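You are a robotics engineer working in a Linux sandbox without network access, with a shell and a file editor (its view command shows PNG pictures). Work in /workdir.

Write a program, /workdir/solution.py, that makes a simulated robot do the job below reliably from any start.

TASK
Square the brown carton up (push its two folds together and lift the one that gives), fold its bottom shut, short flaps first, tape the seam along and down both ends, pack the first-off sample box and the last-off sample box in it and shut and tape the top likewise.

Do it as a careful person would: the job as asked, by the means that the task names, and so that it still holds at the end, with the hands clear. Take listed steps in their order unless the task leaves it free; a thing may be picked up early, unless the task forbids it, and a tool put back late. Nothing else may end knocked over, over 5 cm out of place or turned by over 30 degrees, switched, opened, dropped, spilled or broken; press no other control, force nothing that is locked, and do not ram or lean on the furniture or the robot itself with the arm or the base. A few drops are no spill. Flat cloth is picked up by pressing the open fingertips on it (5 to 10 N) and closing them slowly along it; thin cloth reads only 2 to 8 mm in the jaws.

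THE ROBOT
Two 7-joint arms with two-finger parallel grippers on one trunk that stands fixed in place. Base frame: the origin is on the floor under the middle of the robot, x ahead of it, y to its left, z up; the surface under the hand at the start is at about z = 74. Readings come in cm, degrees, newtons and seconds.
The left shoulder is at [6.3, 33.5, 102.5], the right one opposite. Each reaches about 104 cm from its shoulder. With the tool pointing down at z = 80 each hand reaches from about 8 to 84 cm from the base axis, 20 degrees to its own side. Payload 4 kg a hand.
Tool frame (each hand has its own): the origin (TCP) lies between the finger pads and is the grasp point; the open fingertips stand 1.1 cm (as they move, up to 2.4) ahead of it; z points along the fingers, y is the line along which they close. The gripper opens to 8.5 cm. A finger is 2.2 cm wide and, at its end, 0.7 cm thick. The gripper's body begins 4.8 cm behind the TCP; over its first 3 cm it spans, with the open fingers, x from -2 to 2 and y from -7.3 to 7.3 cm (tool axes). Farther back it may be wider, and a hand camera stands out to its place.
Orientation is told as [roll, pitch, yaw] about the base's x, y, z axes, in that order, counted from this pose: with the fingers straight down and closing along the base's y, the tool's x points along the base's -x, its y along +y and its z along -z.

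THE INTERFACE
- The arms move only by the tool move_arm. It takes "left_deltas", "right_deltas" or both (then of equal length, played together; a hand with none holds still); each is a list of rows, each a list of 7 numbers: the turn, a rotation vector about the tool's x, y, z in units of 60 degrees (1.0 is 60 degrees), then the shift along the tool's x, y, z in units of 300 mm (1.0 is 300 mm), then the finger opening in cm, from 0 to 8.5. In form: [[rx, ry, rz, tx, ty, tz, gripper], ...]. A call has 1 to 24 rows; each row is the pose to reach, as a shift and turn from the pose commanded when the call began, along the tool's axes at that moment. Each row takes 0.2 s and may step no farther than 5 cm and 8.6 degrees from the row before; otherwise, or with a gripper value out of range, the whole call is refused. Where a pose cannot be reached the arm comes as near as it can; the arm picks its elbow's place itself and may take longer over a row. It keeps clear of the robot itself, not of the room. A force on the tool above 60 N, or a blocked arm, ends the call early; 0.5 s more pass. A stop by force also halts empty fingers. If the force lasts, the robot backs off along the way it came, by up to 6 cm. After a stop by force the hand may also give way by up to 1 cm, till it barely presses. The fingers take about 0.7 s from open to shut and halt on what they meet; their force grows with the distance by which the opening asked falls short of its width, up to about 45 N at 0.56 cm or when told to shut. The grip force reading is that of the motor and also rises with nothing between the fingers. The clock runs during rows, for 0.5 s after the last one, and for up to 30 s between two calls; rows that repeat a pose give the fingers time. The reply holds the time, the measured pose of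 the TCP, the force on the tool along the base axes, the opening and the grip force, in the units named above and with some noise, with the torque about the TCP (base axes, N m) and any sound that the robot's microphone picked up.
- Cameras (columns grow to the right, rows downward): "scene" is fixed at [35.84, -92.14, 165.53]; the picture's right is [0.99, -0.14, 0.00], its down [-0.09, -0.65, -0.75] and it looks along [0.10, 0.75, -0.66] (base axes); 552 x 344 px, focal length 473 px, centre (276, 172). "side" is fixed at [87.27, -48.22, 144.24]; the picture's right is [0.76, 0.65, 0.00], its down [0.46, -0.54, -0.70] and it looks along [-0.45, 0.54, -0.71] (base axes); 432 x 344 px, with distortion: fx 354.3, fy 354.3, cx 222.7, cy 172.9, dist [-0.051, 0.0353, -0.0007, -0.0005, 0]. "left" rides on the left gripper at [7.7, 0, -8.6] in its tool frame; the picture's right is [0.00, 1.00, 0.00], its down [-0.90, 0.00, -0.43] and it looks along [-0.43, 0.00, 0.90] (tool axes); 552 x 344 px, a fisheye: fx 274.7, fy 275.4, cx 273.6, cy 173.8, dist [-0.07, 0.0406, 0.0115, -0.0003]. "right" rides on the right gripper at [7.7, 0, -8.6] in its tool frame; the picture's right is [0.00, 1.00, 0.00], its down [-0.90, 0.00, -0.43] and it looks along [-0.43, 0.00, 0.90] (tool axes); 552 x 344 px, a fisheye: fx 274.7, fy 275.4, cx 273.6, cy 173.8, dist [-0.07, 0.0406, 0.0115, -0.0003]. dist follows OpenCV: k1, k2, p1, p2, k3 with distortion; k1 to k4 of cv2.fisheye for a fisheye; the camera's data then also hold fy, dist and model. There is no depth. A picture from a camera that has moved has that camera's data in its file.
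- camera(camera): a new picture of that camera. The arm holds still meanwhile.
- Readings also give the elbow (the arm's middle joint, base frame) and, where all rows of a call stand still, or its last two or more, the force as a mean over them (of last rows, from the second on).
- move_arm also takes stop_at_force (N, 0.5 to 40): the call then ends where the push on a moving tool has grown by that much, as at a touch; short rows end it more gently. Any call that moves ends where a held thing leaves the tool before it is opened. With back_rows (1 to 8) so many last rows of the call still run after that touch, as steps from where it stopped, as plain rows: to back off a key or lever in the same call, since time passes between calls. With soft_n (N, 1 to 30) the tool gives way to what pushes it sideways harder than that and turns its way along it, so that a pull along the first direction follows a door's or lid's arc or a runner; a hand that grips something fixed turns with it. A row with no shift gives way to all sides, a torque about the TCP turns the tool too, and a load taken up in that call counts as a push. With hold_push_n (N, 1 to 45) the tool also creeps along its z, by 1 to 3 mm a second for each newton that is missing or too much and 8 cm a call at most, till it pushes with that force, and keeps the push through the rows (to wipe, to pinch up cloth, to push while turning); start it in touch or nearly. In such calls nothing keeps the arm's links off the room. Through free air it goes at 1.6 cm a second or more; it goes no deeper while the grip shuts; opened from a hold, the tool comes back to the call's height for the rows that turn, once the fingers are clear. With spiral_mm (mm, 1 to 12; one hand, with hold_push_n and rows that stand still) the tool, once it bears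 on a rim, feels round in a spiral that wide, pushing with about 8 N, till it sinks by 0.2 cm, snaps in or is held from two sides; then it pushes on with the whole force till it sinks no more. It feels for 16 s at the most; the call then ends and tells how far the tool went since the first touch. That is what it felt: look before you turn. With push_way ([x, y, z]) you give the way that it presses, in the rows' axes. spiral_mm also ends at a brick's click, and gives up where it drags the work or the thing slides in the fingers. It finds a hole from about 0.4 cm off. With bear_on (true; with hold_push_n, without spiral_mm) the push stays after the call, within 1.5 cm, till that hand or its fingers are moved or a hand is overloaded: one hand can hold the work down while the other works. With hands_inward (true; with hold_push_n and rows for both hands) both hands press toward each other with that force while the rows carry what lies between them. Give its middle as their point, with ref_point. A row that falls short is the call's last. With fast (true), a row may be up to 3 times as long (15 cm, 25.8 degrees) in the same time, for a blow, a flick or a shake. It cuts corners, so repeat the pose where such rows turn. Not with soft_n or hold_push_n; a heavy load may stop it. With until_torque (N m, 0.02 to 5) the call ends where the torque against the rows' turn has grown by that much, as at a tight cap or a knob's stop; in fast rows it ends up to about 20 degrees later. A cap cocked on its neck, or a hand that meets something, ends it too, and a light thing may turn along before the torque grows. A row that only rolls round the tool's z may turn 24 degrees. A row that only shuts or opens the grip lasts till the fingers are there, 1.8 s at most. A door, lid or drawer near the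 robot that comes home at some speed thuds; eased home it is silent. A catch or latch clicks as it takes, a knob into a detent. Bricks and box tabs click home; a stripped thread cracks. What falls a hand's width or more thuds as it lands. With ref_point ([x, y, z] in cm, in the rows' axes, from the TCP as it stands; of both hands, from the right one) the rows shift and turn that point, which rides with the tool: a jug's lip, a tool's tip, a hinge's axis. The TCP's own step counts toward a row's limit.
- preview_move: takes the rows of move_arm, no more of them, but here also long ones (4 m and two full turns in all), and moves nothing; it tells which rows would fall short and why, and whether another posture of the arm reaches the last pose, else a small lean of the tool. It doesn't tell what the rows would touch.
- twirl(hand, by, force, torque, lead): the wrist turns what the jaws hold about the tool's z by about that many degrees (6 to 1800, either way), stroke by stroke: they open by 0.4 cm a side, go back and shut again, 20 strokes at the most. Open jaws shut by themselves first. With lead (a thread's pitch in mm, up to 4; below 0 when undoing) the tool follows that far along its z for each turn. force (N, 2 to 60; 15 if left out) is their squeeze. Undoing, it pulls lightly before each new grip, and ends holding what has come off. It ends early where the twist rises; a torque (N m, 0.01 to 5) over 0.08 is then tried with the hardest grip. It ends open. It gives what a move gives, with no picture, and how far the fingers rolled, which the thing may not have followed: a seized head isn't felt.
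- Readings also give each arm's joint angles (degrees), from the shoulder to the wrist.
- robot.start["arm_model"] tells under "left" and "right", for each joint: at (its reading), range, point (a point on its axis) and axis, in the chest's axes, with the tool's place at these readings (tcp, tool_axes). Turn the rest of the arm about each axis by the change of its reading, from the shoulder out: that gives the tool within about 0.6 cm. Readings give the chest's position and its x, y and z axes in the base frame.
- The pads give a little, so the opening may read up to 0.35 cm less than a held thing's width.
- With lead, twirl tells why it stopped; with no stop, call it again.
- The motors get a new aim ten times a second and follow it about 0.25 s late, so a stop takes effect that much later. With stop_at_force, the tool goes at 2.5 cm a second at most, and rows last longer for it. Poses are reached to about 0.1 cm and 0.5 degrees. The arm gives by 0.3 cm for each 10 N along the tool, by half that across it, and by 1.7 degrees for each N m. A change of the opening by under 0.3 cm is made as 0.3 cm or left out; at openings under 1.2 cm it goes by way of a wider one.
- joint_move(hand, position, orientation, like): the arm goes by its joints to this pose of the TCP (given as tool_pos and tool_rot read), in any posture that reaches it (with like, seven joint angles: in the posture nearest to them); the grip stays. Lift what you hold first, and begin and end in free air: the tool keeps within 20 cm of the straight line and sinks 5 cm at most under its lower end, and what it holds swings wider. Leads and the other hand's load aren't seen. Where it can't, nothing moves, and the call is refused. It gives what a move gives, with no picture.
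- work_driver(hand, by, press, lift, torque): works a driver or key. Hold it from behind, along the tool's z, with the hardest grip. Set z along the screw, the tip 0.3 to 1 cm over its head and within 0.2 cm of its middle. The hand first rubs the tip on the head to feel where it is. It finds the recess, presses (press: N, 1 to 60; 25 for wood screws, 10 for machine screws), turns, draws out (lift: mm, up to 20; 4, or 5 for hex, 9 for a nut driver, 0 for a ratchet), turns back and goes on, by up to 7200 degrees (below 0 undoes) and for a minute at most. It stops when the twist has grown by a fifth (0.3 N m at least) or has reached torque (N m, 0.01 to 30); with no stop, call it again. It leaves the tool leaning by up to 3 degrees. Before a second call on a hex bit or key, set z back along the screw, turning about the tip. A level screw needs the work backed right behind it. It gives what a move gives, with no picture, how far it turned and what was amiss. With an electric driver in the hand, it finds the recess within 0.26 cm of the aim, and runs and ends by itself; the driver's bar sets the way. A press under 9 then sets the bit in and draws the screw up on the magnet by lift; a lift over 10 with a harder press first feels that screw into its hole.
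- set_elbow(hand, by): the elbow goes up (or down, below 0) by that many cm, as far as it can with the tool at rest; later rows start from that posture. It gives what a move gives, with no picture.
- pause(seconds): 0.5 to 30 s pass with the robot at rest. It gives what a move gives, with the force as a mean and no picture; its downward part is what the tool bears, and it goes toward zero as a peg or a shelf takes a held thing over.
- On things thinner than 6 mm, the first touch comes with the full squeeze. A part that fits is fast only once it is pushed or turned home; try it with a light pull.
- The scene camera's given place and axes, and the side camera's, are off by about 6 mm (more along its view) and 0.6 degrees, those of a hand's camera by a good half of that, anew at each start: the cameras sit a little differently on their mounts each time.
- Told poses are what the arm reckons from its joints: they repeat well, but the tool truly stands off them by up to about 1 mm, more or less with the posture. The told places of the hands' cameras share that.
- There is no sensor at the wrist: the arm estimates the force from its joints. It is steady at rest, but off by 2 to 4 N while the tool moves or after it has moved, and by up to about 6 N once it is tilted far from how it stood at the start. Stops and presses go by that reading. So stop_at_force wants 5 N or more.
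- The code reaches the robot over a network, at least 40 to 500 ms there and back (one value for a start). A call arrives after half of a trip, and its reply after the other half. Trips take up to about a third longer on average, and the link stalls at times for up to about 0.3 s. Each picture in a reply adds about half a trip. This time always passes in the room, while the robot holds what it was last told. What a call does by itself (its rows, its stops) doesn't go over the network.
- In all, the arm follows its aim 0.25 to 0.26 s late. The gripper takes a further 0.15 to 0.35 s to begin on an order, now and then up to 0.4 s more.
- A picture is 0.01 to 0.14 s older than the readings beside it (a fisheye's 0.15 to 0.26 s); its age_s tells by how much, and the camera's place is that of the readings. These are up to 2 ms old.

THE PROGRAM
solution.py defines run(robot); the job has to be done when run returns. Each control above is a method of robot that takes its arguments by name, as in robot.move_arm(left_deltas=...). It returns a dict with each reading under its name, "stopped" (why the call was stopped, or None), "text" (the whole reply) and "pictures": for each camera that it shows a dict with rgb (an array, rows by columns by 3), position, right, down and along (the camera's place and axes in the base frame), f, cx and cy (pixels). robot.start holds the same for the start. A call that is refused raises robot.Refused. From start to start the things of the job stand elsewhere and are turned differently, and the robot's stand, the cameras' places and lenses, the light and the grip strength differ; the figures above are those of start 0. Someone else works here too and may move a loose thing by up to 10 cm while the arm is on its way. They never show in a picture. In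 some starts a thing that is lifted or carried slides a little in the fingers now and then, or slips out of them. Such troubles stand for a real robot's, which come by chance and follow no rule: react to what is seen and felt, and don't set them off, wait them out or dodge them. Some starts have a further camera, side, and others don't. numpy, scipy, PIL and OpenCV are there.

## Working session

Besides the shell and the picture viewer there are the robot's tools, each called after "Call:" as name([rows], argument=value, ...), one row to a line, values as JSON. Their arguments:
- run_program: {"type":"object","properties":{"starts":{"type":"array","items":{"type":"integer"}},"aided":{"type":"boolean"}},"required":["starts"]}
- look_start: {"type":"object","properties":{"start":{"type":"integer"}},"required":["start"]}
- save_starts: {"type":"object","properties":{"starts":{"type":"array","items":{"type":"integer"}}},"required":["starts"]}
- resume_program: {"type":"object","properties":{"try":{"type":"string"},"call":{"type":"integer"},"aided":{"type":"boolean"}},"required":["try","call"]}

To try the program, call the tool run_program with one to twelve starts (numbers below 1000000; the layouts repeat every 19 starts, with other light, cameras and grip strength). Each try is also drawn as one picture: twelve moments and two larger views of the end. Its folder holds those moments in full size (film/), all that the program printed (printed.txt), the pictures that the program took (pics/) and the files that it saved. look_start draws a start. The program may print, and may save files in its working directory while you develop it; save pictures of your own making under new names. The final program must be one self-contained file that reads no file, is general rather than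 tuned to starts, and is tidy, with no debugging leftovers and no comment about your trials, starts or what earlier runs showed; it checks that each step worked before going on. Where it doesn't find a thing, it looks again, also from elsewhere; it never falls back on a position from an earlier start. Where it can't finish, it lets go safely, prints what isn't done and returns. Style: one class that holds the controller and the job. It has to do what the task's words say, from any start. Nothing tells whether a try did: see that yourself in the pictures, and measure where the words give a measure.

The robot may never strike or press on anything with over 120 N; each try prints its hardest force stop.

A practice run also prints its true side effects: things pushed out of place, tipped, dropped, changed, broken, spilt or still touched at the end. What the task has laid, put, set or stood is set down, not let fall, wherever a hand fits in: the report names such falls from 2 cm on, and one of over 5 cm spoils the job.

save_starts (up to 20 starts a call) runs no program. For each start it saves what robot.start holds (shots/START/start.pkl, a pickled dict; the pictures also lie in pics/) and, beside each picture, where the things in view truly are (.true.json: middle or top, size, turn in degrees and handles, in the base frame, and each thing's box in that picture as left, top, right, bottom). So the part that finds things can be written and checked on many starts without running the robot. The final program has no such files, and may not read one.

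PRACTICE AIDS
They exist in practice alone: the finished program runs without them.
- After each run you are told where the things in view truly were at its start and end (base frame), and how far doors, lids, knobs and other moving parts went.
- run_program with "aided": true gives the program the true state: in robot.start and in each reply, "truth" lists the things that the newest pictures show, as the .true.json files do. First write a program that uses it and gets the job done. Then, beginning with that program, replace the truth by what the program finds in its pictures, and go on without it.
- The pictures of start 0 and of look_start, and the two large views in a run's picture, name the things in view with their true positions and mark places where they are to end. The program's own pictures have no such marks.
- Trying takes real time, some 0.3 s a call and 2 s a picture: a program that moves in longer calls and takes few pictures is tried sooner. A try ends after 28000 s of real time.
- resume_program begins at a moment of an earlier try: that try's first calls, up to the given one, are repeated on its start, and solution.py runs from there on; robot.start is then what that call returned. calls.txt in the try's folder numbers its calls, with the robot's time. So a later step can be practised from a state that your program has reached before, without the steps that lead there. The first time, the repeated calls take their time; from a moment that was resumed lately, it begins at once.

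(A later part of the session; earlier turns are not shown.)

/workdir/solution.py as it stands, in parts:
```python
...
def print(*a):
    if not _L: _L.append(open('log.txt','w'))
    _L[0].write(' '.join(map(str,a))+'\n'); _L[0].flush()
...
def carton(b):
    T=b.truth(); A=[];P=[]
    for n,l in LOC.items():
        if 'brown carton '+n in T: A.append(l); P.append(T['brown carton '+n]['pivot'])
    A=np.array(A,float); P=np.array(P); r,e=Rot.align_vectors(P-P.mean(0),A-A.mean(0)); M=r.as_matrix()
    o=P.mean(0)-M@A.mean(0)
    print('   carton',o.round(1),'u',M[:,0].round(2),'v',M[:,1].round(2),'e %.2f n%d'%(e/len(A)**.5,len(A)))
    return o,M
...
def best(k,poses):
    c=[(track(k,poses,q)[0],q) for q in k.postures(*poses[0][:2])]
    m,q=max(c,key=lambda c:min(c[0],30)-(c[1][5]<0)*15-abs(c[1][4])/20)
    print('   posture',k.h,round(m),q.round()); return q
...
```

View /workdir/v/m.png

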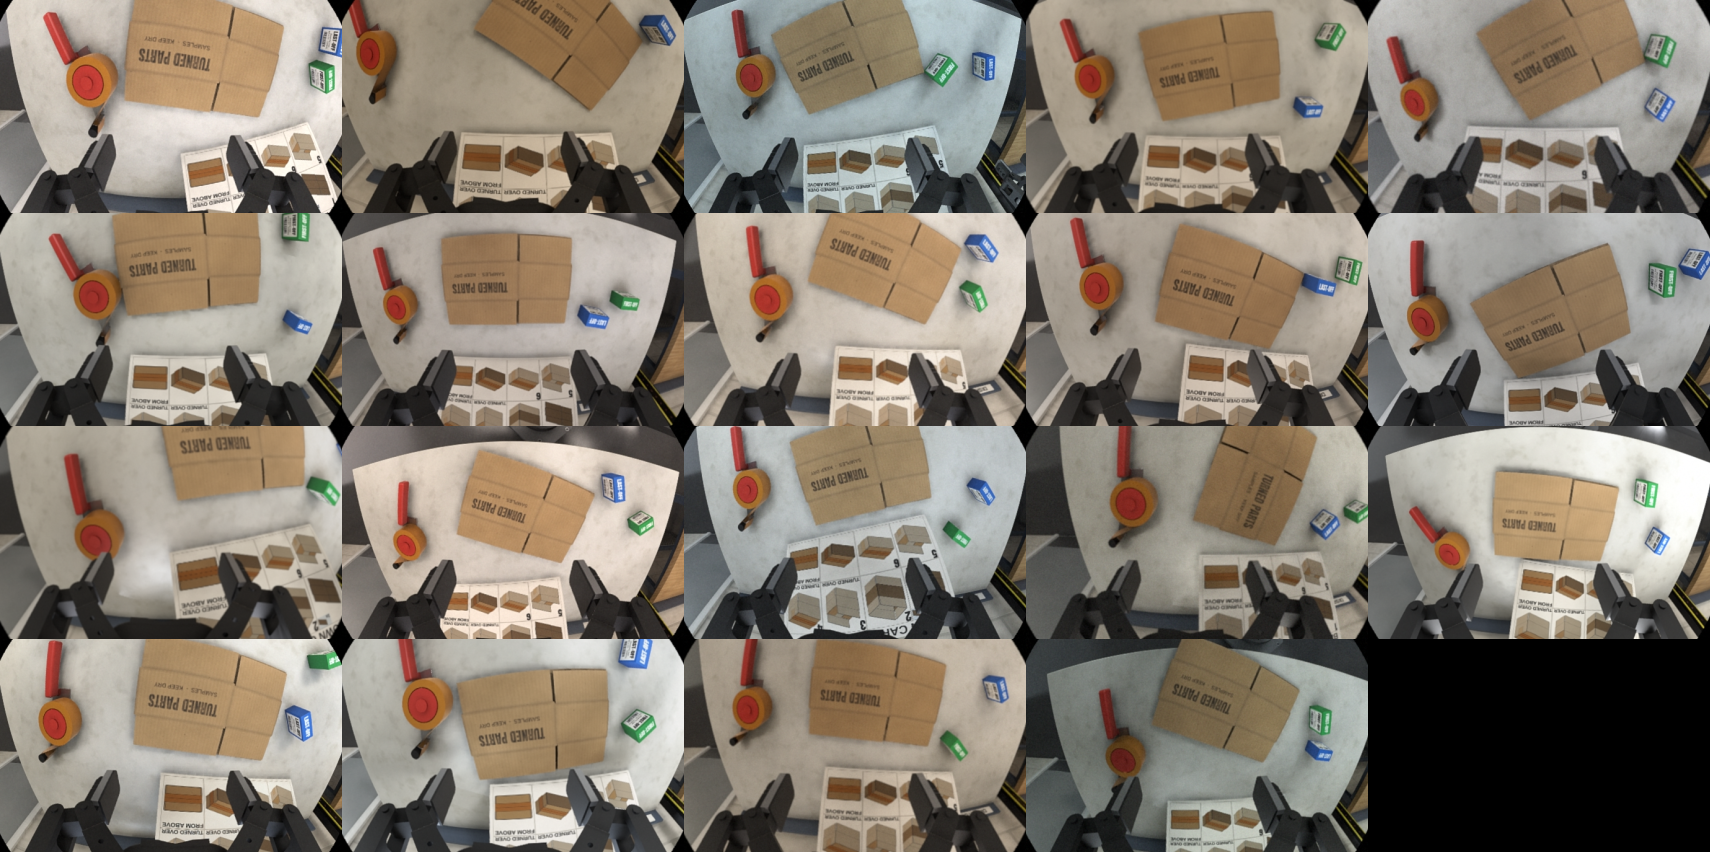

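```bash
cd /workdir
cut -c1-200 runs/018_start3/log.txt | head -32; grep -h ">>" runs/*/log.txt | sed 's/[0-9.]\+/N/g' | sort | uniq -c | sort -rn | head -12
```

```text
== square
   q [37, 20, 18, 114, -17, 46, -109, 18, 25, 142] [41, 29, 36, 102, -13, 54, -81, 22, -20, 139]
open t15 |l 41.4,12.8,76.2 F -9,44,15 g5.1 |r 48.2,-22.4,78.3 F 7,-40,5 g5.0 |C 43.5,1.8,74.2 y-79.0 t0 W10.3 B -0,-0,0,-0 T -0,-0,0,-0
   >> stopped in row 5 (left hand): the held thing left the tool
90 t22 |l 41.2,13.4,76.6 F -2,3,-1 g5.0 |r 45.6,-9.0,88.9 F 2,-3,-0 g5.0 |C 43.8,1.5,74.9 y-79.0 t3 W96.4 B 0,-0,0,0 T 0,-0,0,0
rest t28 |l 41.3,13.4,76.6 F -2,1,-1 g5.0 |r 47.8,-20.4,89.7 F 0,2,-1 g4.5 |C 43.9,1.5,74.2 y-79.0 t0 W39.3 B 0,-0,0,0 T 0,-0,0,0
   q [-20, 49, -39, 129, -40, 0, -67, 35, 45, 130] [3, 29, 0, 102, -25, 55, 24, 26, -33, 139]
held t33 |l 41.3,13.5,76.6 F -2,3,-1 g5.0 |r 45.1,-6.1,89.7 F -1,1,8 g4.6 |C 44.0,1.3,74.2 y-79.0 t0 W96.7 B 0,-0,0,0 T 0,-0,0,0
over t39 |l 37.8,31.0,98.4 F -3,1,-2 g5.0 |r 43.6,1.6,85.9 F -0,1,2 g4.4 |C 43.9,2.1,74.2 y-79.0 t0 W134.6 B 0,-0,0,0 T 0,-0,0,0
squared t43 |l 37.8,31.0,98.4 F -3,1,-2 g5.0 |r 46.5,-13.5,98.8 F -1,2,1 g4.4 |C 43.2,5.6,74.2 y-79.0 t0 W75.7 B 0,-0,0,0 T 0,-0,0,0
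== stand
   carton [43.5  3.8 81.2] u [ 0.19 -0.98 -0.08] v [0.98 0.19 0.  ] e 1.15 n11
   swing left margin 2 [-23.  71. -33.  80. -32.  82.  67.]
   q [-72, 67, -74, 141, -44, 0, 159, 17, 70, 120] [-45, 57, -56, 116, -36, 30, 153, 30, -58, 126]
squeeze t53 |l 41.1,15.9,82.9 F -4,10,2 g6.2 |r 46.3,-8.5,82.8 F 7,-9,-1 g6.1 |C 43.5,4.8,74.2 y-77.0 t0 W82.4 B 0,-0,0,0 T 0,-0,0,0
turned t58 |l 46.7,12.6,87.5 F -1,8,-0 g5.9 |r 46.6,-12.5,87.3 F 1,-7,-0 g6.0 |C 37.9,0.4,87.4 y-90.0 t91 W87.1 B 0,-0,0,0 T 0,-0,0,0
   q [-22, 70, -31, 80, -33, 83, 69, 42, 49, 117] [-21, 69, -27, 80, -36, 84, 71, 42, -47, 118]
off t62 |l 46.6,18.4,96.0 F -1,-1,-2 g5.8 |r 46.5,-18.5,95.9 F 2,4,-2 g6.0 |C 37.8,0.3,86.1 y-90.0 t90 W87.5 B 0,-0,0,0 T 0,-0,0,0
== shorts
   carton [45.   0.  86.1] u [-0.01 -1.   -0.  ] v [-0.  0. -1.] e 0.33 n11
   q [12, 15, 4, 98, -23, 66, -89, 17, 31, 143] [15, 14, 8, 99, -24, 66, -89, 16, -31, 143]
120 t70 |l 45.1,5.5,92.1 F -1,-4,4 g0.0 |r 45.0,-5.5,92.1 F 4,4,4 g0.0 |C 37.8,0.5,86.1 y-90.0 t90 W87.3 B 108,109,-1,-1 T 0,-0,1,0
45 t72 |l 45.2,9.0,96.6 F 0,-0,-1 g0.0 |r 44.9,-8.8,96.5 F 0,2,-2 g0.0 |C 37.8,0.5,86.1 y-90.0 t90 W87.2 B 54,55,-1,-1 T 0,-0,1,0
120 t73 |l 45.1,5.6,92.1 F -1,-3,1 g0.0 |r 44.9,-5.4,92.0 F 2,4,4 g0.0 |C 37.8,0.5,86.1 y-90.0 t90 W87.3 B 109,110,-1,-1 T 0,-0,1,-0
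held t84 |l 45.1,5.7,92.1 F -1,-3,1 g0.0 |r 44.9,-5.5,92.0 F 2,4,3 g0.0 |C 37.8,0.5,86.1 y-90.0 t90 W87.3 B 109,111,-1,-1 T 0,-0,1,-0
45 t86 |l 45.1,8.9,96.7 F -1,1,-0 g0.0 |r 44.9,-8.8,96.6 F -1,3,-2 g0.0 |C 37.8,0.5,86.1 y-90.0 t90 W87.2 B 65,66,-1,-1 T 0,-0,1,0
140 t88 |l 45.1,6.4,90.8 F 0,-2,1 g0.0 |r 44.9,-6.3,90.7 F -0,7,-0 g0.0 |C 37.9,0.5,86.1 y-90.0 t90 W87.2 B 128,130,-1,-1 T 0,-0,1,0
148 t89 |l 45.1,7.0,90.3 F -1,-2,0 g0.0 |r 44.9,-6.8,90.3 F 1,6,0 g0.0 |C 37.9,0.5,86.1 y-90.0 t90 W87.2 B 136,138,-1,-1 T 0,-0,1,0
60 t91 |l 45.1,8.0,95.8 F 0,1,-1 g0.0 |r 44.9,-7.9,95.7 F 1,2,-1 g0.0 |C 37.9,0.5,86.1 y-90.0 t90 W87.2 B 72,74,-1,-1 T 0,-0,1,0
rest t97 |l 45.1,8.0,95.7 F -0,1,-0 g0.0 |r 45.0,-7.9,95.7 F 0,2,-1 g0.0 |C 37.9,0.5,86.1 y-90.0 t90 W87.2 B 72,74,-1,-1 T 0,-0,1,0
== longs
   carton [45.1  0.1 86.1] u [-0.02 -1.   -0.  ] v [-0.  0. -1.] e 0.37 n11
      9    >> heard: rip
      5    >> stops so far: N, the hardest at N N
      4    >> right hand out of reach, approached as far as the arm can: row N (row N: joint N at its end (N is at the shoulder); short by N cm and N degrees)
      4    >> heard: rip, rip
      3    >> stopped in row N (left hand): the held thing left the tool; the commanded pose is now the measured one
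      3    >> stopped in row N (left hand): the force on the tool passed its limit at N N (the readings are from after the stop)
      2    >> stopped in row N (right hand): the force on the tool changed by as much as was asked; the commanded pose now lies on the row's line, as far along as the tool got
      2    >> stopped in row N (left hand): the held thing left the tool
      1    >> stops so far: N, the hardest at N N / stopped in row N (right hand): the force on the tool passed its limit at N N (the readings are from after the stop)
      1    >> stopped in row N (right hand): the held thing left the tool; the commanded pose is now the measured one
      1    >> stopped in row N (right hand): the held thing left the tool
      1    >> stopped in row N (left hand): the force on the tool changed by as much as was asked; the commanded pose now lies on the row's line, as far along as the tool got
```

```bash
cd /workdir && cat > job.py <<'E'
"""Erect a carton, tape its bottom, pack two sample boxes in it and tape its top.

Lengths are in cm and angles in degrees, in the robot's base frame. A tool pose is
(position, axes, opening). On the carton, u runs along the seam towards the right
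hand's end and n = Z x u runs across it.
"""
import re

import cv2
import numpy as np
from scipy.optimize import minimize
from scipy.spatial.transform import Rotation

X, Y, Z = np.eye(3)
HANDS = ('left', 'right')
SIDE = {'left': -1, 'right': 1}
TABLE = 74.0

# The carton: half lengths between its creases, flap length and card thickness.
LONG, WIDE, TALL, FLAP, CARD = 10.0, 7.0, 5.05, 7.0, 0.35
# Height of the middle of its body when it lies on a long wall, stands on its open
# top flaps or stands on its shut bottom.
MIDDLE = {'lying': WIDE + CARD, 'inverted': TALL + FLAP + 0.05, 'upright': TALL + 0.2}
BOX = np.array([6.8, 3.6, 6.8])
NAMES = {'green': 'first-off sample box', 'blue': 'last-off sample box'}

# The tape gun as it lies, from its middle: along the handle, to the left and up.
GUN_HEIGHT = 2.9
GUN_GRIP = np.array([-4.2, -1.76, 0.8])
GUN_ROLLER = np.array([14.15, -5.05, 0.0])


def sin(deg):
    return np.sin(np.radians(deg))


def cos(deg):
    return np.cos(np.radians(deg))


def unit(v):
    return np.asarray(v, float) / np.linalg.norm(v)


def rot(axis, deg):
    return Rotation.from_rotvec(unit(axis) * np.radians(deg)).as_matrix()


def rotvec(matrix):
    return np.degrees(Rotation.from_matrix(matrix).as_rotvec())


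def heading(start, end):
    """The turn about the vertical from one direction to another."""
    return np.degrees(np.arctan2(np.cross(start, end)[2], start @ end))


def blend(start, end, part):
    return start @ Rotation.from_rotvec(np.radians(rotvec(start.T @ end)) * part).as_matrix()


def axes(fingers, camera):
    """Tool axes with the fingers along one direction and the camera towards another."""
    z = unit(fingers)
    y = unit(np.cross(z, camera))
    return np.column_stack([np.cross(y, z), y, z])


def tips_at(point, tool, gap):
    """The pose that puts the point midway between the fingertips at a given place."""
    lead = np.interp(gap, [0, 2.5, 5, 7, 8.5], [2.4, 2.35, 2.08, 1.6, 1.1])
    return point - lead * tool[:, 2], tool, gap


def shifted(pose, by):
    return (pose[0] + by, *pose[1:])


#VISION_FUNCTIONS
class Job:
    """The controller of both arms, and the job that it does with them."""

    def __init__(self, robot):
        self.robot = robot
        self.now = robot.start
        self.arms = self.arm_models()
        self.aim = {hand: (*self.pose(hand), 8.5) for hand in HANDS}
        self.heard = ''
        self.stance, self.at, self.u = 'flat', None, -Y
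        self.flaps = {'bottom': [0, 0, 0], 'top': [0, 0, 0]}
        self.boxes = {}
        self.gun = None
        self.fold_spot = self.tape_spot = None
        self.parking = []

    # ---- The arms' geometry ----

    def arm_models(self):
        start = self.robot.start
        chest, origin = np.array(start['chest axes']).T, np.array(start['chest position'])
        return {hand: dict(at=np.array(model['at']), range=np.array(model['range']),
                           points=np.array(model['point']) @ chest.T + origin,
                           axes=np.array([chest @ unit(axis) for axis in model['axis']]),
                           tcp=chest @ model['tcp'] + origin,
                           tool=chest @ np.array(model['tool_axes']).T)
                for hand, model in start['arm_model'].items() if hand in HANDS}

    def forward(self, hand, joints):
        """The tool's position and axes, and the joints' points and axes, at these angles."""
        arm = self.arms[hand]
        turns = Rotation.from_rotvec(arm['axes'] * np.radians(joints - arm['at'])[:, None])
        total, shift, points, ways = np.eye(3), np.zeros(3), [], []
        for turn, point, axis in zip(turns.as_matrix(), arm['points'], arm['axes']):
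            points.append(total @ point + shift)
            ways.append(total @ axis)
            shift = shift + total @ (point - turn @ point)
            total = total @ turn
        return total @ arm['tcp'] + shift, total @ arm['tool'], np.array(points), np.array(ways)

    def leeway(self, hand, path):
        """How far the joints stay from their ends along a path; below 0 if it is out of reach."""
        low, high = self.arms[hand]['range'].T
        joints, least = np.array(self.now[hand + '_joint angles']), 90.0
        for goal, tool, _ in self.rows(self.aim[hand], path, 10, 25):
            for count in range(16):
                tcp, now, points, ways = self.forward(hand, joints)
                error = np.r_[(goal - tcp) / 30, np.radians(rotvec(tool @ now.T))]
                if count > 7 and np.linalg.norm(error) < 2e-3:
                    break
                jacobian = np.vstack([np.cross(ways, tcp - points).T / 30, ways.T])
                inverse = jacobian.T @ np.linalg.inv(jacobian @ jacobian.T + 1e-3 * np.eye(6))
                change = inverse @ error
                if count < 7:
                    crowding = ((2 * joints - low - high) / (high - low)) ** 5
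                    elbow_up = np.cross(ways, points[3] - points)[:, 2] * (np.arange(7) < 3) / 80
                    change += 0.08 * (np.eye(7) - inverse @ jacobian) @ (elbow_up - crowding)
                change *= min(1, 0.4 / (abs(change).max() + 1e-9))
                joints = np.clip(joints + np.degrees(change), low, high)
            miss = np.linalg.norm(error)
            room = min((joints - low).min(), (high - joints).min())
            least = min(least, room if miss < 0.01 else -100 * miss)
        return least

    # ---- Moving ----

    def pose(self, hand):
        turn = Rotation.from_euler('xyz', self.now[hand + '_tool_rot'], degrees=True)
        return np.array(self.now[hand + '_tool_pos']), turn.as_matrix() * [-1, 1, -1]

    def force(self, hand):
        return np.array(self.now[hand + '_contact_force'])

    def resync(self, hand):
        self.aim[hand] = (*self.pose(hand), self.aim[hand][2])

    @staticmethod
    def row_count(start, end, step, turn):
        return max(1, int(np.ceil(max(np.linalg.norm(end[0] - start[0]) / step,
                                      np.linalg.norm(rotvec(start[1].T @ end[1])) / turn) - 1e-6)))

    def rows(self, start, path, step, turn, counts=None):
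        """A path cut into rows of no more than a step and a turn each."""
        rows = []
        for index, end in enumerate(path):
            count = counts[index] if counts else self.row_count(start, end, step, turn)
            rows += [(start[0] + (end[0] - start[0]) * part, blend(start[1], end[1], part), end[2])
                     for part in np.arange(1, count + 1) / count]
            start = end
        return rows

    def go(self, step=4.0, turn=8.0, hold=0, guard=None, **paths):
        """Moves one hand or both through poses, in step. False if a force stopped them."""
        paths = {hand: path if isinstance(path, list) else [path] for hand, path in paths.items()}
        length = max(map(len, paths.values()))
        paths = {hand: path + path[-1:] * (length + hold - len(path))
                 for hand, path in paths.items()}
        while True:
            counts = [max(self.row_count(([self.aim[hand]] + path)[index], path[index], step, turn)
                          for hand, path in paths.items())
                      for index in range(len(next(iter(paths.values()))))]
            if not counts:
                return True
            paths = {hand: self.rows(self.aim[hand], path, step, turn, counts)
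                     for hand, path in paths.items()}
            done = self.play({hand: rows[:24] for hand, rows in paths.items()}, guard)
            if done is None:
                return False
            paths = {hand: rows[done:] for hand, rows in paths.items()}

    def play(self, paths, guard):
        """One call of move_arm. Gives the number of rows done, or None after a stop by force."""
        order = {'stop_at_force': guard} if guard else {}
        for hand, rows in paths.items():
            origin, frame, _ = self.aim[hand]
            order[hand + '_deltas'] = [
                np.r_[rotvec(frame.T @ tool) / 60, frame.T @ (point - origin) / 30, gap].tolist()
                for point, tool, gap in rows]
        self.now = self.robot.move_arm(**order)
        text, stopped = self.now['text'], self.now['stopped']
        self.heard += ' '.join(re.findall(r'heard:.*', text))
        done = len(next(iter(paths.values())))
        if stopped and re.search(r'row \d+', stopped):
            done = min(done, int(re.search(r'row (\d+)', stopped).group(1)))
        for hand, rows in paths.items():
            self.aim[hand] = rows[done - 1]
            if stopped or hand + ' hand out of reach' in text:
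                self.resync(hand)
        return None if stopped and 'left the tool' not in stopped else done

    def swing_path(self, hand, goal, long_way):
        """Straight to a pose, with the wrist twisting the short or the long way round."""
        start, frame, _ = self.aim[hand]
        normal = np.cross(frame[:, 2], goal[1][:, 2])
        tilt = np.degrees(np.arctan2(np.linalg.norm(normal), frame[:, 2] @ goal[1][:, 2]))
        normal = normal if tilt > 0.01 else X
        twist = heading(X, (rot(normal, tilt) @ frame).T @ goal[1][:, 0])
        twist -= long_way * 360 * np.sign(twist)
        count = 1 + int(max(np.linalg.norm(goal[0] - start) / 4.5, np.hypot(tilt, twist) / 8.3))
        return [(start + (goal[0] - start) * part,
                 rot(normal, tilt * part) @ frame @ rot(Z, twist * part), goal[2])
                for part in np.arange(1, count + 1) / count]

    def best_swing(self, hand, path):
        """The leeway and the rows of the better swing to the first pose of a path."""
        options = []
        for long_way in (False, True):
            rows = self.swing_path(hand, path[0], long_way)
            leeway = min(self.leeway(hand, rows[2::3] + path), 12)
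            options.append((leeway - len(rows) / 20, rows))
            if leeway == 12:
                break
        return max(options, key=lambda option: option[0])

    def swing(self, **paths):
        """Through free air to the first pose of each path, so that the rest of it is in reach."""
        rows = {hand: self.best_swing(hand, path if isinstance(path, list) else [path])[1]
                for hand, path in paths.items()}
        if not self.go(step=4.8, turn=8.5, **rows):
            raise RuntimeError('a hand met something on its way')

    def either_way(self, hand, path):
        """The path, or the same with the gripper turned half round, whichever the arm does best."""
        turned = [(point, tool * [-1, -1, 1], gap) for point, tool, gap in path]
        return max(path, turned, key=lambda option: self.best_swing(hand, option)[0])

    def set_gap(self, hand, gap, hold=3):
        self.go(hold=hold, **{hand: (*self.aim[hand][:2], gap)})

    def rise(self, height, hands=HANDS):
        """Straight up to a height above the table."""
        low = {hand: TABLE + height - self.aim[hand][0][2] for hand in hands}
        low = {hand: shifted(self.aim[hand], by * Z) for hand, by in low.items() if by > 0.5}
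        if low:
            self.go(**low)

    def pause(self, seconds):
        self.now = self.robot.pause(seconds=seconds)

    def picture(self, hand):
        return self.robot.camera(camera=hand)['pictures'][hand]

    #VISION_METHODS
    # ---- The carton's frame ----

    @property
    def n(self):
        return np.cross(Z, self.u)

    @property
    def middle(self):
        return self.at + MIDDLE[self.stance] * Z

    @property
    def rim(self):
        """The middle of the plane of the upper creases."""
        return self.middle + TALL * Z

    def view_carton(self):
        """Pictures of the carton from above its two ends."""
        height = {'flat': 30, 'lying': 32, 'inverted': 36, 'upright': 33}[self.stance]
        over = np.array([np.clip(self.at[0], 38, 46), np.clip(self.at[1], -12, 8), TABLE + height])
        self.rise(height - 9)
        self.swing(**{hand: (over - SIDE[hand] * 14 * Y, axes(-Z, -SIDE[hand] * Y), 8.5)
                      for hand in HANDS})
        self.pause(0.5)
        for hand in HANDS:
            self.resync(hand)
        return [self.picture(hand) for hand in HANDS]

    def stand_by(self, hand):
        self.swing(**{hand: (np.array([42, -SIDE[hand] * 33, TABLE + 31]),
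                             axes(-Z, -SIDE[hand] * Y), 8.5)})

    # ---- The sample boxes ----

    def box_pose(self, at, along, height, gap):
        """Over a box that stands at a place; at height 0 the pads lie on its broad faces."""
        return at + (BOX[2] - 1.3 + height) * Z, axes(-Z, along), gap

    def take_box(self, colour, then):
        """Grips a box with the left hand. then(along) gives the poses that are to follow."""
        for _ in range(4):
            at, along = self.boxes[colour]
            options = [[self.box_pose(at, way, 14, 5.8), self.box_pose(at, way, 0, 5.8)]
                       + then(way) for way in (along, -along)]
            path = max(options, key=lambda option: self.best_swing('left', option)[0])
            self.rise(20, ['left'])
            self.swing(left=path)
            at, along = self.find_box(colour)
            along = along * np.sign(along @ path[0][1][:, 0])
            if np.linalg.norm((at - path[0][0])[:2]) > 3:
                continue
            self.go(left=self.box_pose(at, along, 5.5, 5.8))
            if self.go(left=self.box_pose(at, along, 0, 5.8), step=1.5):
                self.set_gap('left', BOX[1] + 0.4, 1)
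                self.set_gap('left', BOX[1] - 0.3)
                if self.holds_box():
                    return along
            self.set_gap('left', 5.8)
        raise RuntimeError(f'the {NAMES[colour]} could not be gripped')

    def holds_box(self):
        return self.now['left_finger_gap'] > BOX[1] - 0.2

    def park_boxes(self):
        """Sets the boxes down at the left, out of the way of the work."""
        for colour in sorted(self.boxes, key=lambda colour: -self.boxes[colour][0][1]):
            at = self.boxes[colour][0]
            spot = min(self.parking, key=lambda spot: np.linalg.norm(spot - at))
            self.parking = [other for other in self.parking if other is not spot]
            way = lambda along: X if along @ X > -0.3 else -X
            along = self.take_box(colour, lambda along: [self.box_pose(spot, way(along), 0, 3)])
            gap = self.aim['left'][2]
            self.go(left=shifted(self.aim['left'], 8.5 * Z), step=3)
            self.swing(left=self.box_pose(spot, way(along), 8.5, gap))
            self.go(left=self.box_pose(spot, way(along), 1, gap), step=3)
            self.go(left=self.box_pose(spot, way(along), -0.1, gap), step=0.5)
            self.set_gap('left', 5.8)
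            self.boxes[colour] = spot, X
            self.rise(20, ['left'])

    def pack(self, colour):
        """Stands a box in one end of the carton, with the hand's camera over the other end."""
        end = -1 if colour == 'green' else 1
        spot, way = self.at + 4.2 * end * self.u + 2 * CARD * Z, -end * self.u
        self.stand_by('right')
        self.take_box(colour, lambda along: [])
        gap = self.aim['left'][2]
        self.go(left=shifted(self.aim['left'], 20 * Z), step=3)
        self.swing(left=[self.box_pose(spot, way, 19.3, gap), self.box_pose(spot, way, 0, gap)])
        self.go(left=self.box_pose(spot, way, 1.2, gap), step=2)
        self.go(left=self.box_pose(spot, way, -0.25, gap), step=0.4)
        self.set_gap('left', 4.8)
        self.go(left=self.box_pose(spot, way, 19, 4.8), step=3)
        self.find_carton()

    # ---- Squaring the carton up ----

    def place_flat(self):
        """Presses on the flat carton with both hands and slides it to the work spot."""
        goal = self.fold_spot - 3 * Y
        for _ in range(4):
            self.find_carton()
            at, u, twist = self.at, self.u, heading(self.u, -Y)
            if np.linalg.norm(goal - at) < 2 and abs(twist) < 5:
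                return

            def pose(hand, part, height):
                way = SIDE[hand] * rot(Z, twist * part ** 1.5) @ u
                point = at + (goal - at) * part + 12 * way + height * Z
                return tips_at(point, axes(-Z, way), 8.0)

            paths = {hand: self.either_way(hand, [pose(hand, 0, 12), pose(hand, 0, 2.5)] + [
                pose(hand, part, 0.45) for part in np.linspace(0, 1, 9)] + [pose(hand, 1, 4)])
                for hand in HANDS}
            self.swing(**paths)
            self.go(**{hand: path[1] for hand, path in paths.items()})
            self.go(**{hand: path[2] for hand, path in paths.items()}, step=0.6, hold=1)
            self.go(**{hand: path[3:] for hand, path in paths.items()}, step=1.5, turn=4)
            self.at, self.u = goal, -Y
        raise RuntimeError('the flat carton does not slide to the work spot')

    def square(self):
        """Pushes the two folds together, lifts the right one and sets the creases past square."""
        u, base = self.u, self.at - WIDE * self.u

        def finger(side, lean, along, height):
            """Both fingertips' inner edges at a place; lean is outwards."""
            tool = axes(-Z * cos(lean) - side * u * sin(lean), side * u)
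            edge = base + along * u + (height + max(0, -2.2 * tool[2, 0])) * Z
            return tips_at(edge + 1.1 * tool[:, 0], tool, 5.0)

        def left(along, height, lean=7):
            return finger(-1, lean, along, height)

        def right(along, height, lean=-6):
            return finger(1, lean, along, height)

        def arc(angle, out, down, lean):
            return right(LONG + 2 * WIDE * cos(angle) + out, 2 * WIDE * sin(angle) + 0.3 - down, lean)

        slant = u * cos(20) - Z * sin(20)
        fork = axes(-u * sin(20) - Z * cos(20), self.n)

        def over_fold(along, height):
            """The outer pad lies on the right wall and the inner fingertip on the upper one."""
            return tips_at(base + along * u + height * Z - 2.25 * slant, fork, 4.5)

        def on_fold(angle, press=0.0, out=0.0):
            along = LONG + 2 * WIDE * cos(angle) - 0.3 + max(0, -1.5 * cos(angle) / sin(angle))
            return over_fold(along + out, 2 * WIDE * sin(angle) - 0.76 - press)

        self.swing(left=[left(-12, 14), left(-11, 0)], right=[right(25.5, 14), right(25.5, 0)])
        self.go(left=left(-12, 2), right=right(25.5, 2))
        self.go(left=[left(-12, -0.05), left(-9.6, -0.05)],
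                right=[right(25.5, 0.15), right(23.5, 0.15)], step=1)
        self.go(left=[left(-9.4, -0.05), left(-7.3, -0.05)],
                right=[right(23.3, 2), right(21.2, 2)], step=0.3, hold=2)
        self.go(left=left(-9.4, 0.05), right=right(23, 3), step=0.5)
        self.go(left=[left(-9.4, 0.05)] * 4 + [left(-9.9, 0.15, 30)],
                right=[arc(angle, -0.6, 0.5, -6) for angle in (20, 30, 40, 50)]
                + [arc(angle, 0, 1.5, 0) for angle in (60, 70, 80, 90)], step=1.5)
        self.go(right=[arc(angle, 0.5, 1.5, 0) for angle in (75, 60, 45, 30)]
                + [right(24, 8, 0), right(24, 13, 0)], step=3)
        self.swing(right=[over_fold(24, 13), on_fold(30), on_fold(130)])
        self.go(right=[on_fold(30, 0, 1.5)] + [on_fold(angle) for angle in (30, 45, 60, 75, 90)]
                + [on_fold(90, 0.8)], step=1.5)
        self.go(left=[left(-12, 2, 30), left(-15, 20, 30), left(-28, 22, 20)])
        self.go(right=[on_fold(angle, 0.6) for angle in (100, 110, 120, 127, 132)], step=1)
        self.pause(7)
        self.go(right=[on_fold(angle, -1.5) for angle in (130, 110, 100, 90, 80)]
                + [over_fold(17, 22)], step=2)
        self.stance, self.at = 'lying', base
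        self.find_carton()

    # ---- Turning the carton ----

    def tumble(self, stance, sense, lean, offset):
        """Squeezes the end walls and gives the carton a quarter turn about its length.

        With sense 1 the upper side comes towards the robot. The hands begin leaning that way
        by lean, and hold the walls at offset from their middles.
        """
        u, middle, twist = self.u, self.middle, heading(self.u, -Y)
        before, after = MIDDLE[self.stance], MIDDLE[stance]
        open_end = TALL + FLAP if self.stance == 'lying' and stance == 'inverted' else after

        def pose(hand, part, lift, clear=-0.35):
            up = rot(u, lean) @ Z
            tool = axes(-SIDE[hand] * u * cos(32) - up * sin(32), up)
            edge = offset + SIDE[hand] * (LONG + CARD + clear) * u
            point, _, gap = tips_at(edge - 1.1 * tool[:, 0], tool, 6.0)
            turn = rot(Z, twist * part) @ rot(u, sense * 90 * part)
            height = before * cos(90 * part) + open_end * sin(90 * part) + lift
            centre = self.at + (self.fold_spot - self.at) * part + height * Z
            return centre + turn @ point, turn @ tool, gap

        def both(*poses):
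            return {hand: [pose(hand, *args) for args in poses] for hand in HANDS}

        carry = [(part, 1.5) for part in np.linspace(0, 1, 7)]
        self.swing(**both((0, 9, 5), (0, 0), *carry))
        self.go(**both((0, 0, 2.5), (0, 0, 0.6)), step=3)
        self.go(**both((0, 0)), step=0.3, hold=1)
        self.go(**both(*carry), step=2, turn=6)
        self.go(**both((1, -0.1), (1, -0.1), (1, 0, 0.5), (1, 1, 3)), step=0.8)
        self.go(**both((1, 12, 6)))
        self.stance, self.at, self.u = stance, self.fold_spot, -Y
        self.find_carton()

    def swivel(self, spot, way):
        """Squeezes the end walls from above and moves the carton to a spot, with u along way."""
        at, u, twist, height = self.at, self.u, heading(self.u, way), self.rim[2] - TABLE - 3

        def pose(hand, part, lift, clear=-0.3):
            out = SIDE[hand] * rot(Z, twist * part) @ u
            tool = axes(-Z * cos(4) - out * sin(4), out)
            edge = at + (spot - at) * part + (LONG + CARD + clear) * out + (height + lift) * Z
            return tips_at(edge + 1.1 * tool[:, 0], tool, 6.0)

        def both(*poses):
            return {hand: [pose(hand, *args) for args in poses] for hand in HANDS}

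        carry = [(part, 0.5) for part in np.linspace(0, 1, 10)]
        self.swing(**both((0, 11, 2), (0, 0), *carry[::3]))
        self.go(**both((0, 0, 2), (0, 0, 0.6)), step=3)
        self.go(**both((0, 0)), step=0.3)
        self.go(**both(*carry), turn=6)
        self.go(**both((1, 0), (1, 0), (1, 0, 0.5), (1, 0, 2)), step=1)
        self.go(**both((1, 11, 2)))
        self.at, self.u = spot, way
        self.find_carton()

    def stand_up(self):
        self.tumble('inverted', -1, 20, 1.5 * Z)

    def turn_over(self):
        self.swivel(self.fold_spot, -Y)
        self.tumble('lying', 1, -70, 0 * Z)
        self.tumble('upright', 1, -55, 2 * self.n)

    # ---- Folding the flaps ----

    @property
    def upper(self):
        return 'bottom' if self.stance == 'inverted' else 'top'

    @staticmethod
    def on_flap(crease, out, angle, reach, lean, gap):
        """Fingertips on the outer face of a flap that is folded in by an angle."""
        tool = axes(-Z * cos(lean) - out * sin(lean), out)
        along, normal = Z * cos(angle) - out * sin(angle), out * cos(angle) + Z * sin(angle)
        edge = 1.1 * np.clip(5 * tool[:, 0] @ normal, -1, 1) * tool[:, 0]
        return tips_at(crease + reach * along + CARD * normal + edge, tool, gap)

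    def fold_short_flaps(self):
        """Folds both short flaps in at once and holds them till their creases have set."""
        def both(*angles):
            return {hand: [self.on_flap(self.rim + SIDE[hand] * LONG * self.u - CARD * Z,
                                        SIDE[hand] * self.u, angle, 4.5, 20, 0.0)
                           for angle in angles] for hand in HANDS}

        deepest = 118 if self.upper == 'bottom' else 111
        self.swing(**{hand: shifted(path[0], 5 * Z) for hand, path in both(-25).items()})
        self.go(**both(-25, 0, 15, 30, 45, 60, 75, 90, 100, deepest), step=1.5)
        self.pause(7)
        self.go(**both(100, 90, 75, 60, 45), step=2)
        self.flaps[self.upper] = [64, 0, 0]
        self.find_carton()

    def fold_long_flaps(self):
        """While the left hand holds the short flaps down, the right one rolls the near long flap
        over them by its edge. The left hand then folds the far one."""
        rim, u, n = self.rim, self.u, self.n
        pinch = axes(-u * sin(62) - Z * cos(62), Z)

        def near(angle, gap=0.0, back=0.0):
            turn = rot(-u, angle)
            grip = 9.6 * u - CARD / 2 * n + 5 * Z - back * pinch[:, 2]
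            return rim - WIDE * n + turn @ grip, turn @ pinch, gap

        def far(angle):
            return self.on_flap(rim + WIDE * n, n, angle, 5, 0, 8.5)

        def above(height, across=2.8):
            return tips_at(rim + across * n + height * Z, axes(-Z, n), 8.5)

        self.swing(left=[above(10), far(0)], right=[shifted(near(0, 3, 6), 4 * Z), near(0), near(72)])
        self.go(left=above(5), right=near(0, 3, 5))
        self.go(left=above(-0.7), step=1.5)
        self.go(right=near(0, 3), step=1.5)
        self.set_gap('right', 0.0)
        self.go(right=[near(angle) for angle in range(10, 51, 10)], turn=5)
        self.go(left=[above(9), above(9, 10.5), far(-15)], step=3)
        self.go(left=[far(angle) for angle in (0, 15, 30, 45, 60, 75, 90, 94)],
                right=[near(angle) for angle in (50, 50, 50, 50, 56, 62, 67, 72)], step=1.5)
        self.pause(8)
        self.go(left=[far(angle) for angle in (75, 60, 45)] + [above(9, 4)],
                right=[near(angle) for angle in (62, 52, 45)], step=2)
        self.set_gap('right', 2.0, 2)
        self.go(right=[near(45, 2, 5), shifted(near(45, 2, 8), 5 * Z)], step=2)
        self.flaps[self.upper] = [87, 40, 52]
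        self.find_carton()

    # ---- Taping ----

    def hold_seam(self):
        """The left fingers close both long flaps and hold them, one on either side of the seam."""
        tool = axes(-Z * cos(15) - self.u * sin(15), self.u)

        def pose(angle, lift=0.0):
            gap = 2 * (WIDE - 5.2 * sin(angle) - CARD * cos(angle))
            height = 5.2 * cos(angle) + CARD * sin(angle) + 0.28 + lift
            return tips_at(self.rim + 3 * self.u + height * Z, tool, gap)

        self.swing(left=[pose(38, 5), pose(90)])
        self.go(left=[pose(angle) for angle in (38, 45, 52, 60, 68, 76, 83, 90)] + [pose(90, -0.8)],
                step=0.5)

    def hold_side(self):
        """The left fingers move out of the gun's way and press the carton to the table."""
        tool = axes(-Z * cos(30) + self.n * sin(30), -self.n)

        def pose(lift, across=-5):
            return tips_at(self.rim + across * self.n + (0.9 + lift) * Z, tool, 8.5)

        self.go(left=shifted(self.aim['left'], 4 * Z), step=1)
        self.go(left=shifted(self.aim['left'], 2 * Z - 8 * self.n))
        self.swing(left=[pose(5, -7), pose(0)])
        self.go(left=pose(1.5))
        self.go(left=pose(-0.4), step=0.4)

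    def gun_grip(self, height, gap):
        at, along = self.gun
        lie = np.column_stack([along, np.cross(Z, along), Z])
        return at + lie @ GUN_GRIP + (GUN_HEIGHT + height) * Z, axes(-Z, along), gap

    def gun_pose(self, along, height, lean, across=0.0):
        """The hand's pose with the gun's roller at a place by the seam and its handle leaning back."""
        down = self.u * sin(lean) - Z * cos(lean)
        lie = np.column_stack([down, np.cross(self.n, down), self.n])
        roller = self.rim + along * self.u + across * self.n + height * Z
        return roller + lie @ (GUN_GRIP - GUN_ROLLER), axes(-self.n, down), 0.0

    def take_gun(self):
        self.swing(right=[self.gun_grip(16, 4.6), self.gun_grip(0, 4.6)])
        self.find_gun()
        self.go(right=self.gun_grip(5, 4.6))
        self.go(right=self.gun_grip(0, 4.6), step=1.5)
        self.set_gap('right', 0.0, 4)
        self.go(right=self.gun_grip(1.5, 0.0), step=0.5)
        self.go(right=self.gun_grip(22, 0.0), step=2.5)
        self.check_gun()

    def gun_between(self):
        """The gun hanging clear of everything, between its place and the carton."""
        _, tool, gap = self.gun_pose(0, 0, -5)
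        return self.at + np.array([2, -22, self.rim[2] - TABLE + 23]), rot(Z, -15) @ tool, gap

    def put_gun_back(self):
        self.go(right=[self.gun_between(), self.gun_grip(22, 0.0), self.gun_grip(2, 0.0)], turn=6, step=3)
        self.go(right=self.gun_grip(-0.05, 0.0), step=0.5, hold=1)
        self.set_gap('right', 4.6)
        self.rise(20, ['right'])

    def tape(self):
        """Runs one strip up the left end, along the seam and down the right end, and cuts it."""
        def stroke(*poses, step=0.6, turn=4):
            return self.go(right=[self.gun_pose(*pose) for pose in poses], step=step, turn=turn)

        self.swivel(self.tape_spot, rot(Z, 210) @ X)
        self.stand_by('right')
        self.hold_seam()
        self.take_gun()
        self.go(right=self.gun_between(), turn=6, step=3)
        stroke((-12, 4, -5, 6), (-13.5, 3, -5), (-13, -5, -5), step=3, turn=6)
        self.check_gun()
        stroke((-11.8, -5, -5), (-10.8, -5, -5), (-10.8, -5, -5), step=0.3)
        self.heard = ''
        stroke((-10.8, 0, -5), (-10.6, 0.7, -5), (-10, 1.05, -5), (-9, 1.05, -5), (-5, 1.05, -2),
               step=0.5)
        self.hold_side()
        stroke((2, 1.05, 8), (9, 1.05, 8), (10.3, 1.0, 5), (11, 0.6, 0), (11.3, 0, -8),
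               (11.2, -0.6, -18), (11.1, -0.9, -35), (11, -1.2, -54), (11, -5.5, -54))
        stroke((11, -5.5, -46), (11.1, -5.5, -39), turn=3)
        stroke((14, -5.5, -35), (16, 3, -20), step=2)
        self.go(left=shifted(self.aim['left'], 8 * Z - 4 * self.n))
        stroke((14, 4, -5, 12), step=3, turn=6)
        self.put_gun_back()
        self.flaps[self.upper] = [90, 90, 90]
        self.find_carton()

    # ---- The job ----

    def steps(self):
        return [
            ('find the things', self.survey),
            ('move the boxes out of the way', self.park_boxes),
            ('slide the carton to the work spot', self.place_flat),
            ('square the carton up', self.square),
            ('stand it on its top flaps', self.stand_up),
            ('fold the short bottom flaps', self.fold_short_flaps),
            ('fold the long bottom flaps', self.fold_long_flaps),
            ('tape the bottom', self.tape),
            ('turn the carton over', self.turn_over),
            ('pack the first-off sample box', lambda: self.pack('green')),
            ('pack the last-off sample box', lambda: self.pack('blue')),
            ('fold the short top flaps', self.fold_short_flaps),
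            ('fold the long top flaps', self.fold_long_flaps),
            ('tape the top', self.tape)]


def run(robot):
    Job(robot).run()
E
cat > dev.py <<'E'

import pickle, sys, base64, traceback, time
_LOG=[]
def log(*a):
    if not _LOG: _LOG.append(open('log.txt','w'))
    _LOG[0].write(' '.join(map(str,a))+'\n'); _LOG[0].flush()
LOC={'front bottom flap':(0,-5.05,-7),'front top flap':(0,5.05,-7),'back bottom flap':(0,-5.05,7),'back top flap':(0,5.05,7),
 'left bottom flap':(-10,-4.7,0),'left top flap':(-10,4.7,0),'right bottom flap':(10,-4.7,0),'right top flap':(10,4.7,0),'right wall':(10,0,-7),'back wall':(10,0,7),'left wall':(-10,0,7)}
fm=lambda v,n=1:','.join('%.*f'%(n,x) for x in v)
class Spy:
    def __init__(s,robot,job,n):
        s.r=robot; s.job=job; s.n=n; s.start=robot.start; s.Refused=robot.Refused; s.T={}; s.cur={}; s.up(robot.start)
    def up(s,r):
        s.cur={t['name']:t for t in r.get('truth',[])}; s.T.update(s.cur)
    def who(s):
        f=sys._getframe(2); out=[]
        while f:
            n=f.f_code.co_name
            if n not in('play','go','swing','set_gap','rise','pause','picture','stroke','<listcomp>','<dictcomp>','<lambda>'): return '%s:%d'%(n[:12],f.f_lineno)
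            f=f.f_back
    def angs(s):
        T=s.cur; c=T.get('brown carton')
        if not c: return ''
        g=lambda n:('%.0f'%T['brown carton '+n]['now'] if 'brown carton '+n in T else '-')
        w=[T['brown carton '+n]['now'] for n in('right wall','left wall') if 'brown carton '+n in T]+[180-T['brown carton '+n]['now'] for n in('back wall',) if 'brown carton '+n in T]
        return '|C %s y%.0f t%s W%s B%s T%s'%(fm(c['centre']),c['yaw'],c['tilt'],'%.0f'%w[0] if w else '-',*[','.join(g(n+' '+e+' flap') for n in('left','right','front','back')) for e in('bottom','top')])
    def move_arm(s,**k):
        r=s.r.move_arm(**k); s.n+=1; s.up(r); w=s.who()
        hs=[h for h in HANDS if h+'_deltas' in k]
        log(s.n,w,'t%.0f'%r['t'],*['|%s %s F%s g%.2f'%(h[0],fm(r[h+'_tool_pos']),fm(r[h+'_contact_force'],0),r[h+'_finger_gap']) for h in hs],s.angs())
        ex=[l for l in r['text'].split('\n') if l and not l.startswith(('t:','stops so far','left_','right_','chest','left joints allow','right joints allow'))]
        if ex: log('   >>',s.n,w,' / '.join(ex)[:260])
        for h in hs:
            q=np.array(r[h+'_joint angles']); lim=s.job.arms[h]['range']
            if min((q-lim[:,0]).min(),(lim[:,1]-q).min())<3: log('   !q',s.n,w,h,fm(q,0))
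        return r
    def pause(s,**k):
        r=s.r.pause(**k); s.n+=1; s.up(r); return r
    def camera(s,camera):
        r=s.r.camera(camera=camera); s.n+=1; s.up(r); j=s.job; p=dict(r['pictures'][camera])
        p['rgb']=cv2.imencode('.png',p['rgb'])[1]
        pickle.dump(dict(pic=p,truth=dict(s.T),seen=list(s.cur),who=s.who(),hand=camera,now={k:v for k,v in r.items() if k not in('pictures','truth')},state=j.state()),open('p%03d_%s.pkl'%(s.n,camera),'wb'))
        return r
class Dev(Job):
    def __init__(s,robot):
        st=pickle.loads(base64.b64decode(STATE)) if STATE else None
        s.saved=st; spy=Spy(robot,s,st['calls'] if st else 0); Job.__init__(s,spy)
        if st: s.__dict__.update(st['state']); spy.T={**st['T'],**spy.T}
    def arm_models(s): return s.saved['state']['arms'] if s.saved else Job.arm_models(s)
    def state(s): return {k:v for k,v in s.__dict__.items() if k not in('robot','now','saved')}
    def true_carton(s):
        T=s.robot.cur if len(s.robot.cur)>8 else s.robot.T; c=T['brown carton']; u=rot(Z,c['yaw'])@X
        if s.stance=='flat': return np.array([*c['centre'][:2],TABLE])+7*u,u
        A=[];P=[]
        for n,l in LOC.items():
            if 'brown carton '+n in T: A.append(l); P.append(T['brown carton '+n]['pivot'])
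        A=np.array(A,float); P=np.array(P); M=Rotation.align_vectors(P-P.mean(0),A-A.mean(0))[0].as_matrix(); o=P.mean(0)-M@A.mean(0)
        log('   #carton',s.stance,fm(o,2),'u',fm(M[:,0],2),'top',fm(M[:,1],2),'thought',fm(s.at),fm(s.u,2))
        assert abs(o[2]-TABLE-MIDDLE[s.stance])<1.2
        return np.array([*o[:2],TABLE]),u*np.sign(u@s.u)
    def true_thing(s,n):
        t=s.robot.T[n]; log('   #'+n,t['centre'],t['yaw'],t['tilt'],n in s.robot.cur); return np.array([*t['centre'][:2],TABLE]),rot(Z,t['yaw'])@X
    def run(s):
        steps=s.steps()
        try:
            for i in range(s.saved['step'] if s.saved else 0,min(len(steps),LAST+1)):
                pickle.dump(dict(step=i,calls=s.robot.n,state=s.state(),T=s.robot.T),open('state%d.pk'%i,'wb'))
                log('==',i,steps[i][0],'call',s.robot.n,time.strftime('%T')); steps[i][1]()
            pickle.dump(dict(step=i+1,calls=s.robot.n,state=s.state(),T=s.robot.T),open('state%d.pk'%(i+1),'wb')); log('== end call',s.robot.n)
        except Exception: log('== FAIL',traceback.format_exc()[-700:])
def run(robot): Dev(robot).run()
E
cat > aid.py <<'E'

def _survey(s):
    for x in (40,52):
        s.swing(left=(np.array([x,14,109.]),axes(-Z,-X),8.5),right=(np.array([x,-30,109.]),axes(-Z,-X),8.5)); s.pause(.5)
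        for h in HANDS: s.picture(h)
    s.at,s.u=s.true_carton(); s.gun=s.true_thing('red tape gun')
    for c,n in NAMES.items(): s.boxes[c]=s.true_thing(n)
    at,a=s.true_thing('leaflet'); P=[at+k*a-9.65*np.cross(Z,a) for k in np.linspace(-21,21,22)]
    edge=min(p[0] for p in P if -28<p[1]<16)
    s.fold_spot=np.array([np.clip(edge-13,41,44),0,TABLE]); s.tape_spot=np.array([np.clip(edge-17,38,43),0,TABLE])
    s.parking=[s.fold_spot+[k,28,0] for k in(-10,10)]; log('   #edge',edge)
def _find_carton(s): s.view_carton(); s.at,s.u=s.true_carton()
def _find_box(s,c): s.pause(.5); s.picture('left'); s.boxes[c]=s.true_thing(NAMES[c]); return s.boxes[c]
def _find_gun(s): s.pause(.5); s.picture('right'); s.gun=s.true_thing('red tape gun')
def _check_gun(s):
    s.picture('right'); t=s.robot.T['red tape gun']; p,R=s.pose('right')
    log('   #held',fm(R.T@(t['centre']-p)),fm(R.T@(t['handles'][0]-p)),s.now['right_grasp_force'])
Dev.survey=_survey; Dev.find_carton=_find_carton; Dev.find_box=_find_box; Dev.find_gun=_find_gun; Dev.check_gun=_check_gun
E
cat > mk.py <<'E'
#!/usr/bin/env python3
# mk.py last [run step] [+aid]  -> solution.py (dev build)
import sys,base64,pickle,glob,time
a=[x for x in sys.argv[1:] if x[0]!='+']; ex=[x[1:]+'.py' for x in sys.argv[1:] if x[0]=='+']
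st=''
if len(a)>1:
    d=glob.glob('/workdir/runs/%03d_*'%int(a[1]))[0]; raw=open(f'{d}/state{a[2]}.pk','rb').read(); st=base64.b64encode(raw).decode()
    print('resume',d[9:],'call',pickle.loads(raw)['calls'])
src=''.join(open('/workdir/'+f).read() for f in ['job.py','dev.py']+ex)+f'\nLAST={a[0]}\nSTATE={st!r}\n'
compile(src,'s','exec'); open('/workdir/solution.py','w').write(src); print(time.strftime('%T'))
E
chmod +x mk.py; ./mk.py 13 +aid
```

```text
07:19:34
```

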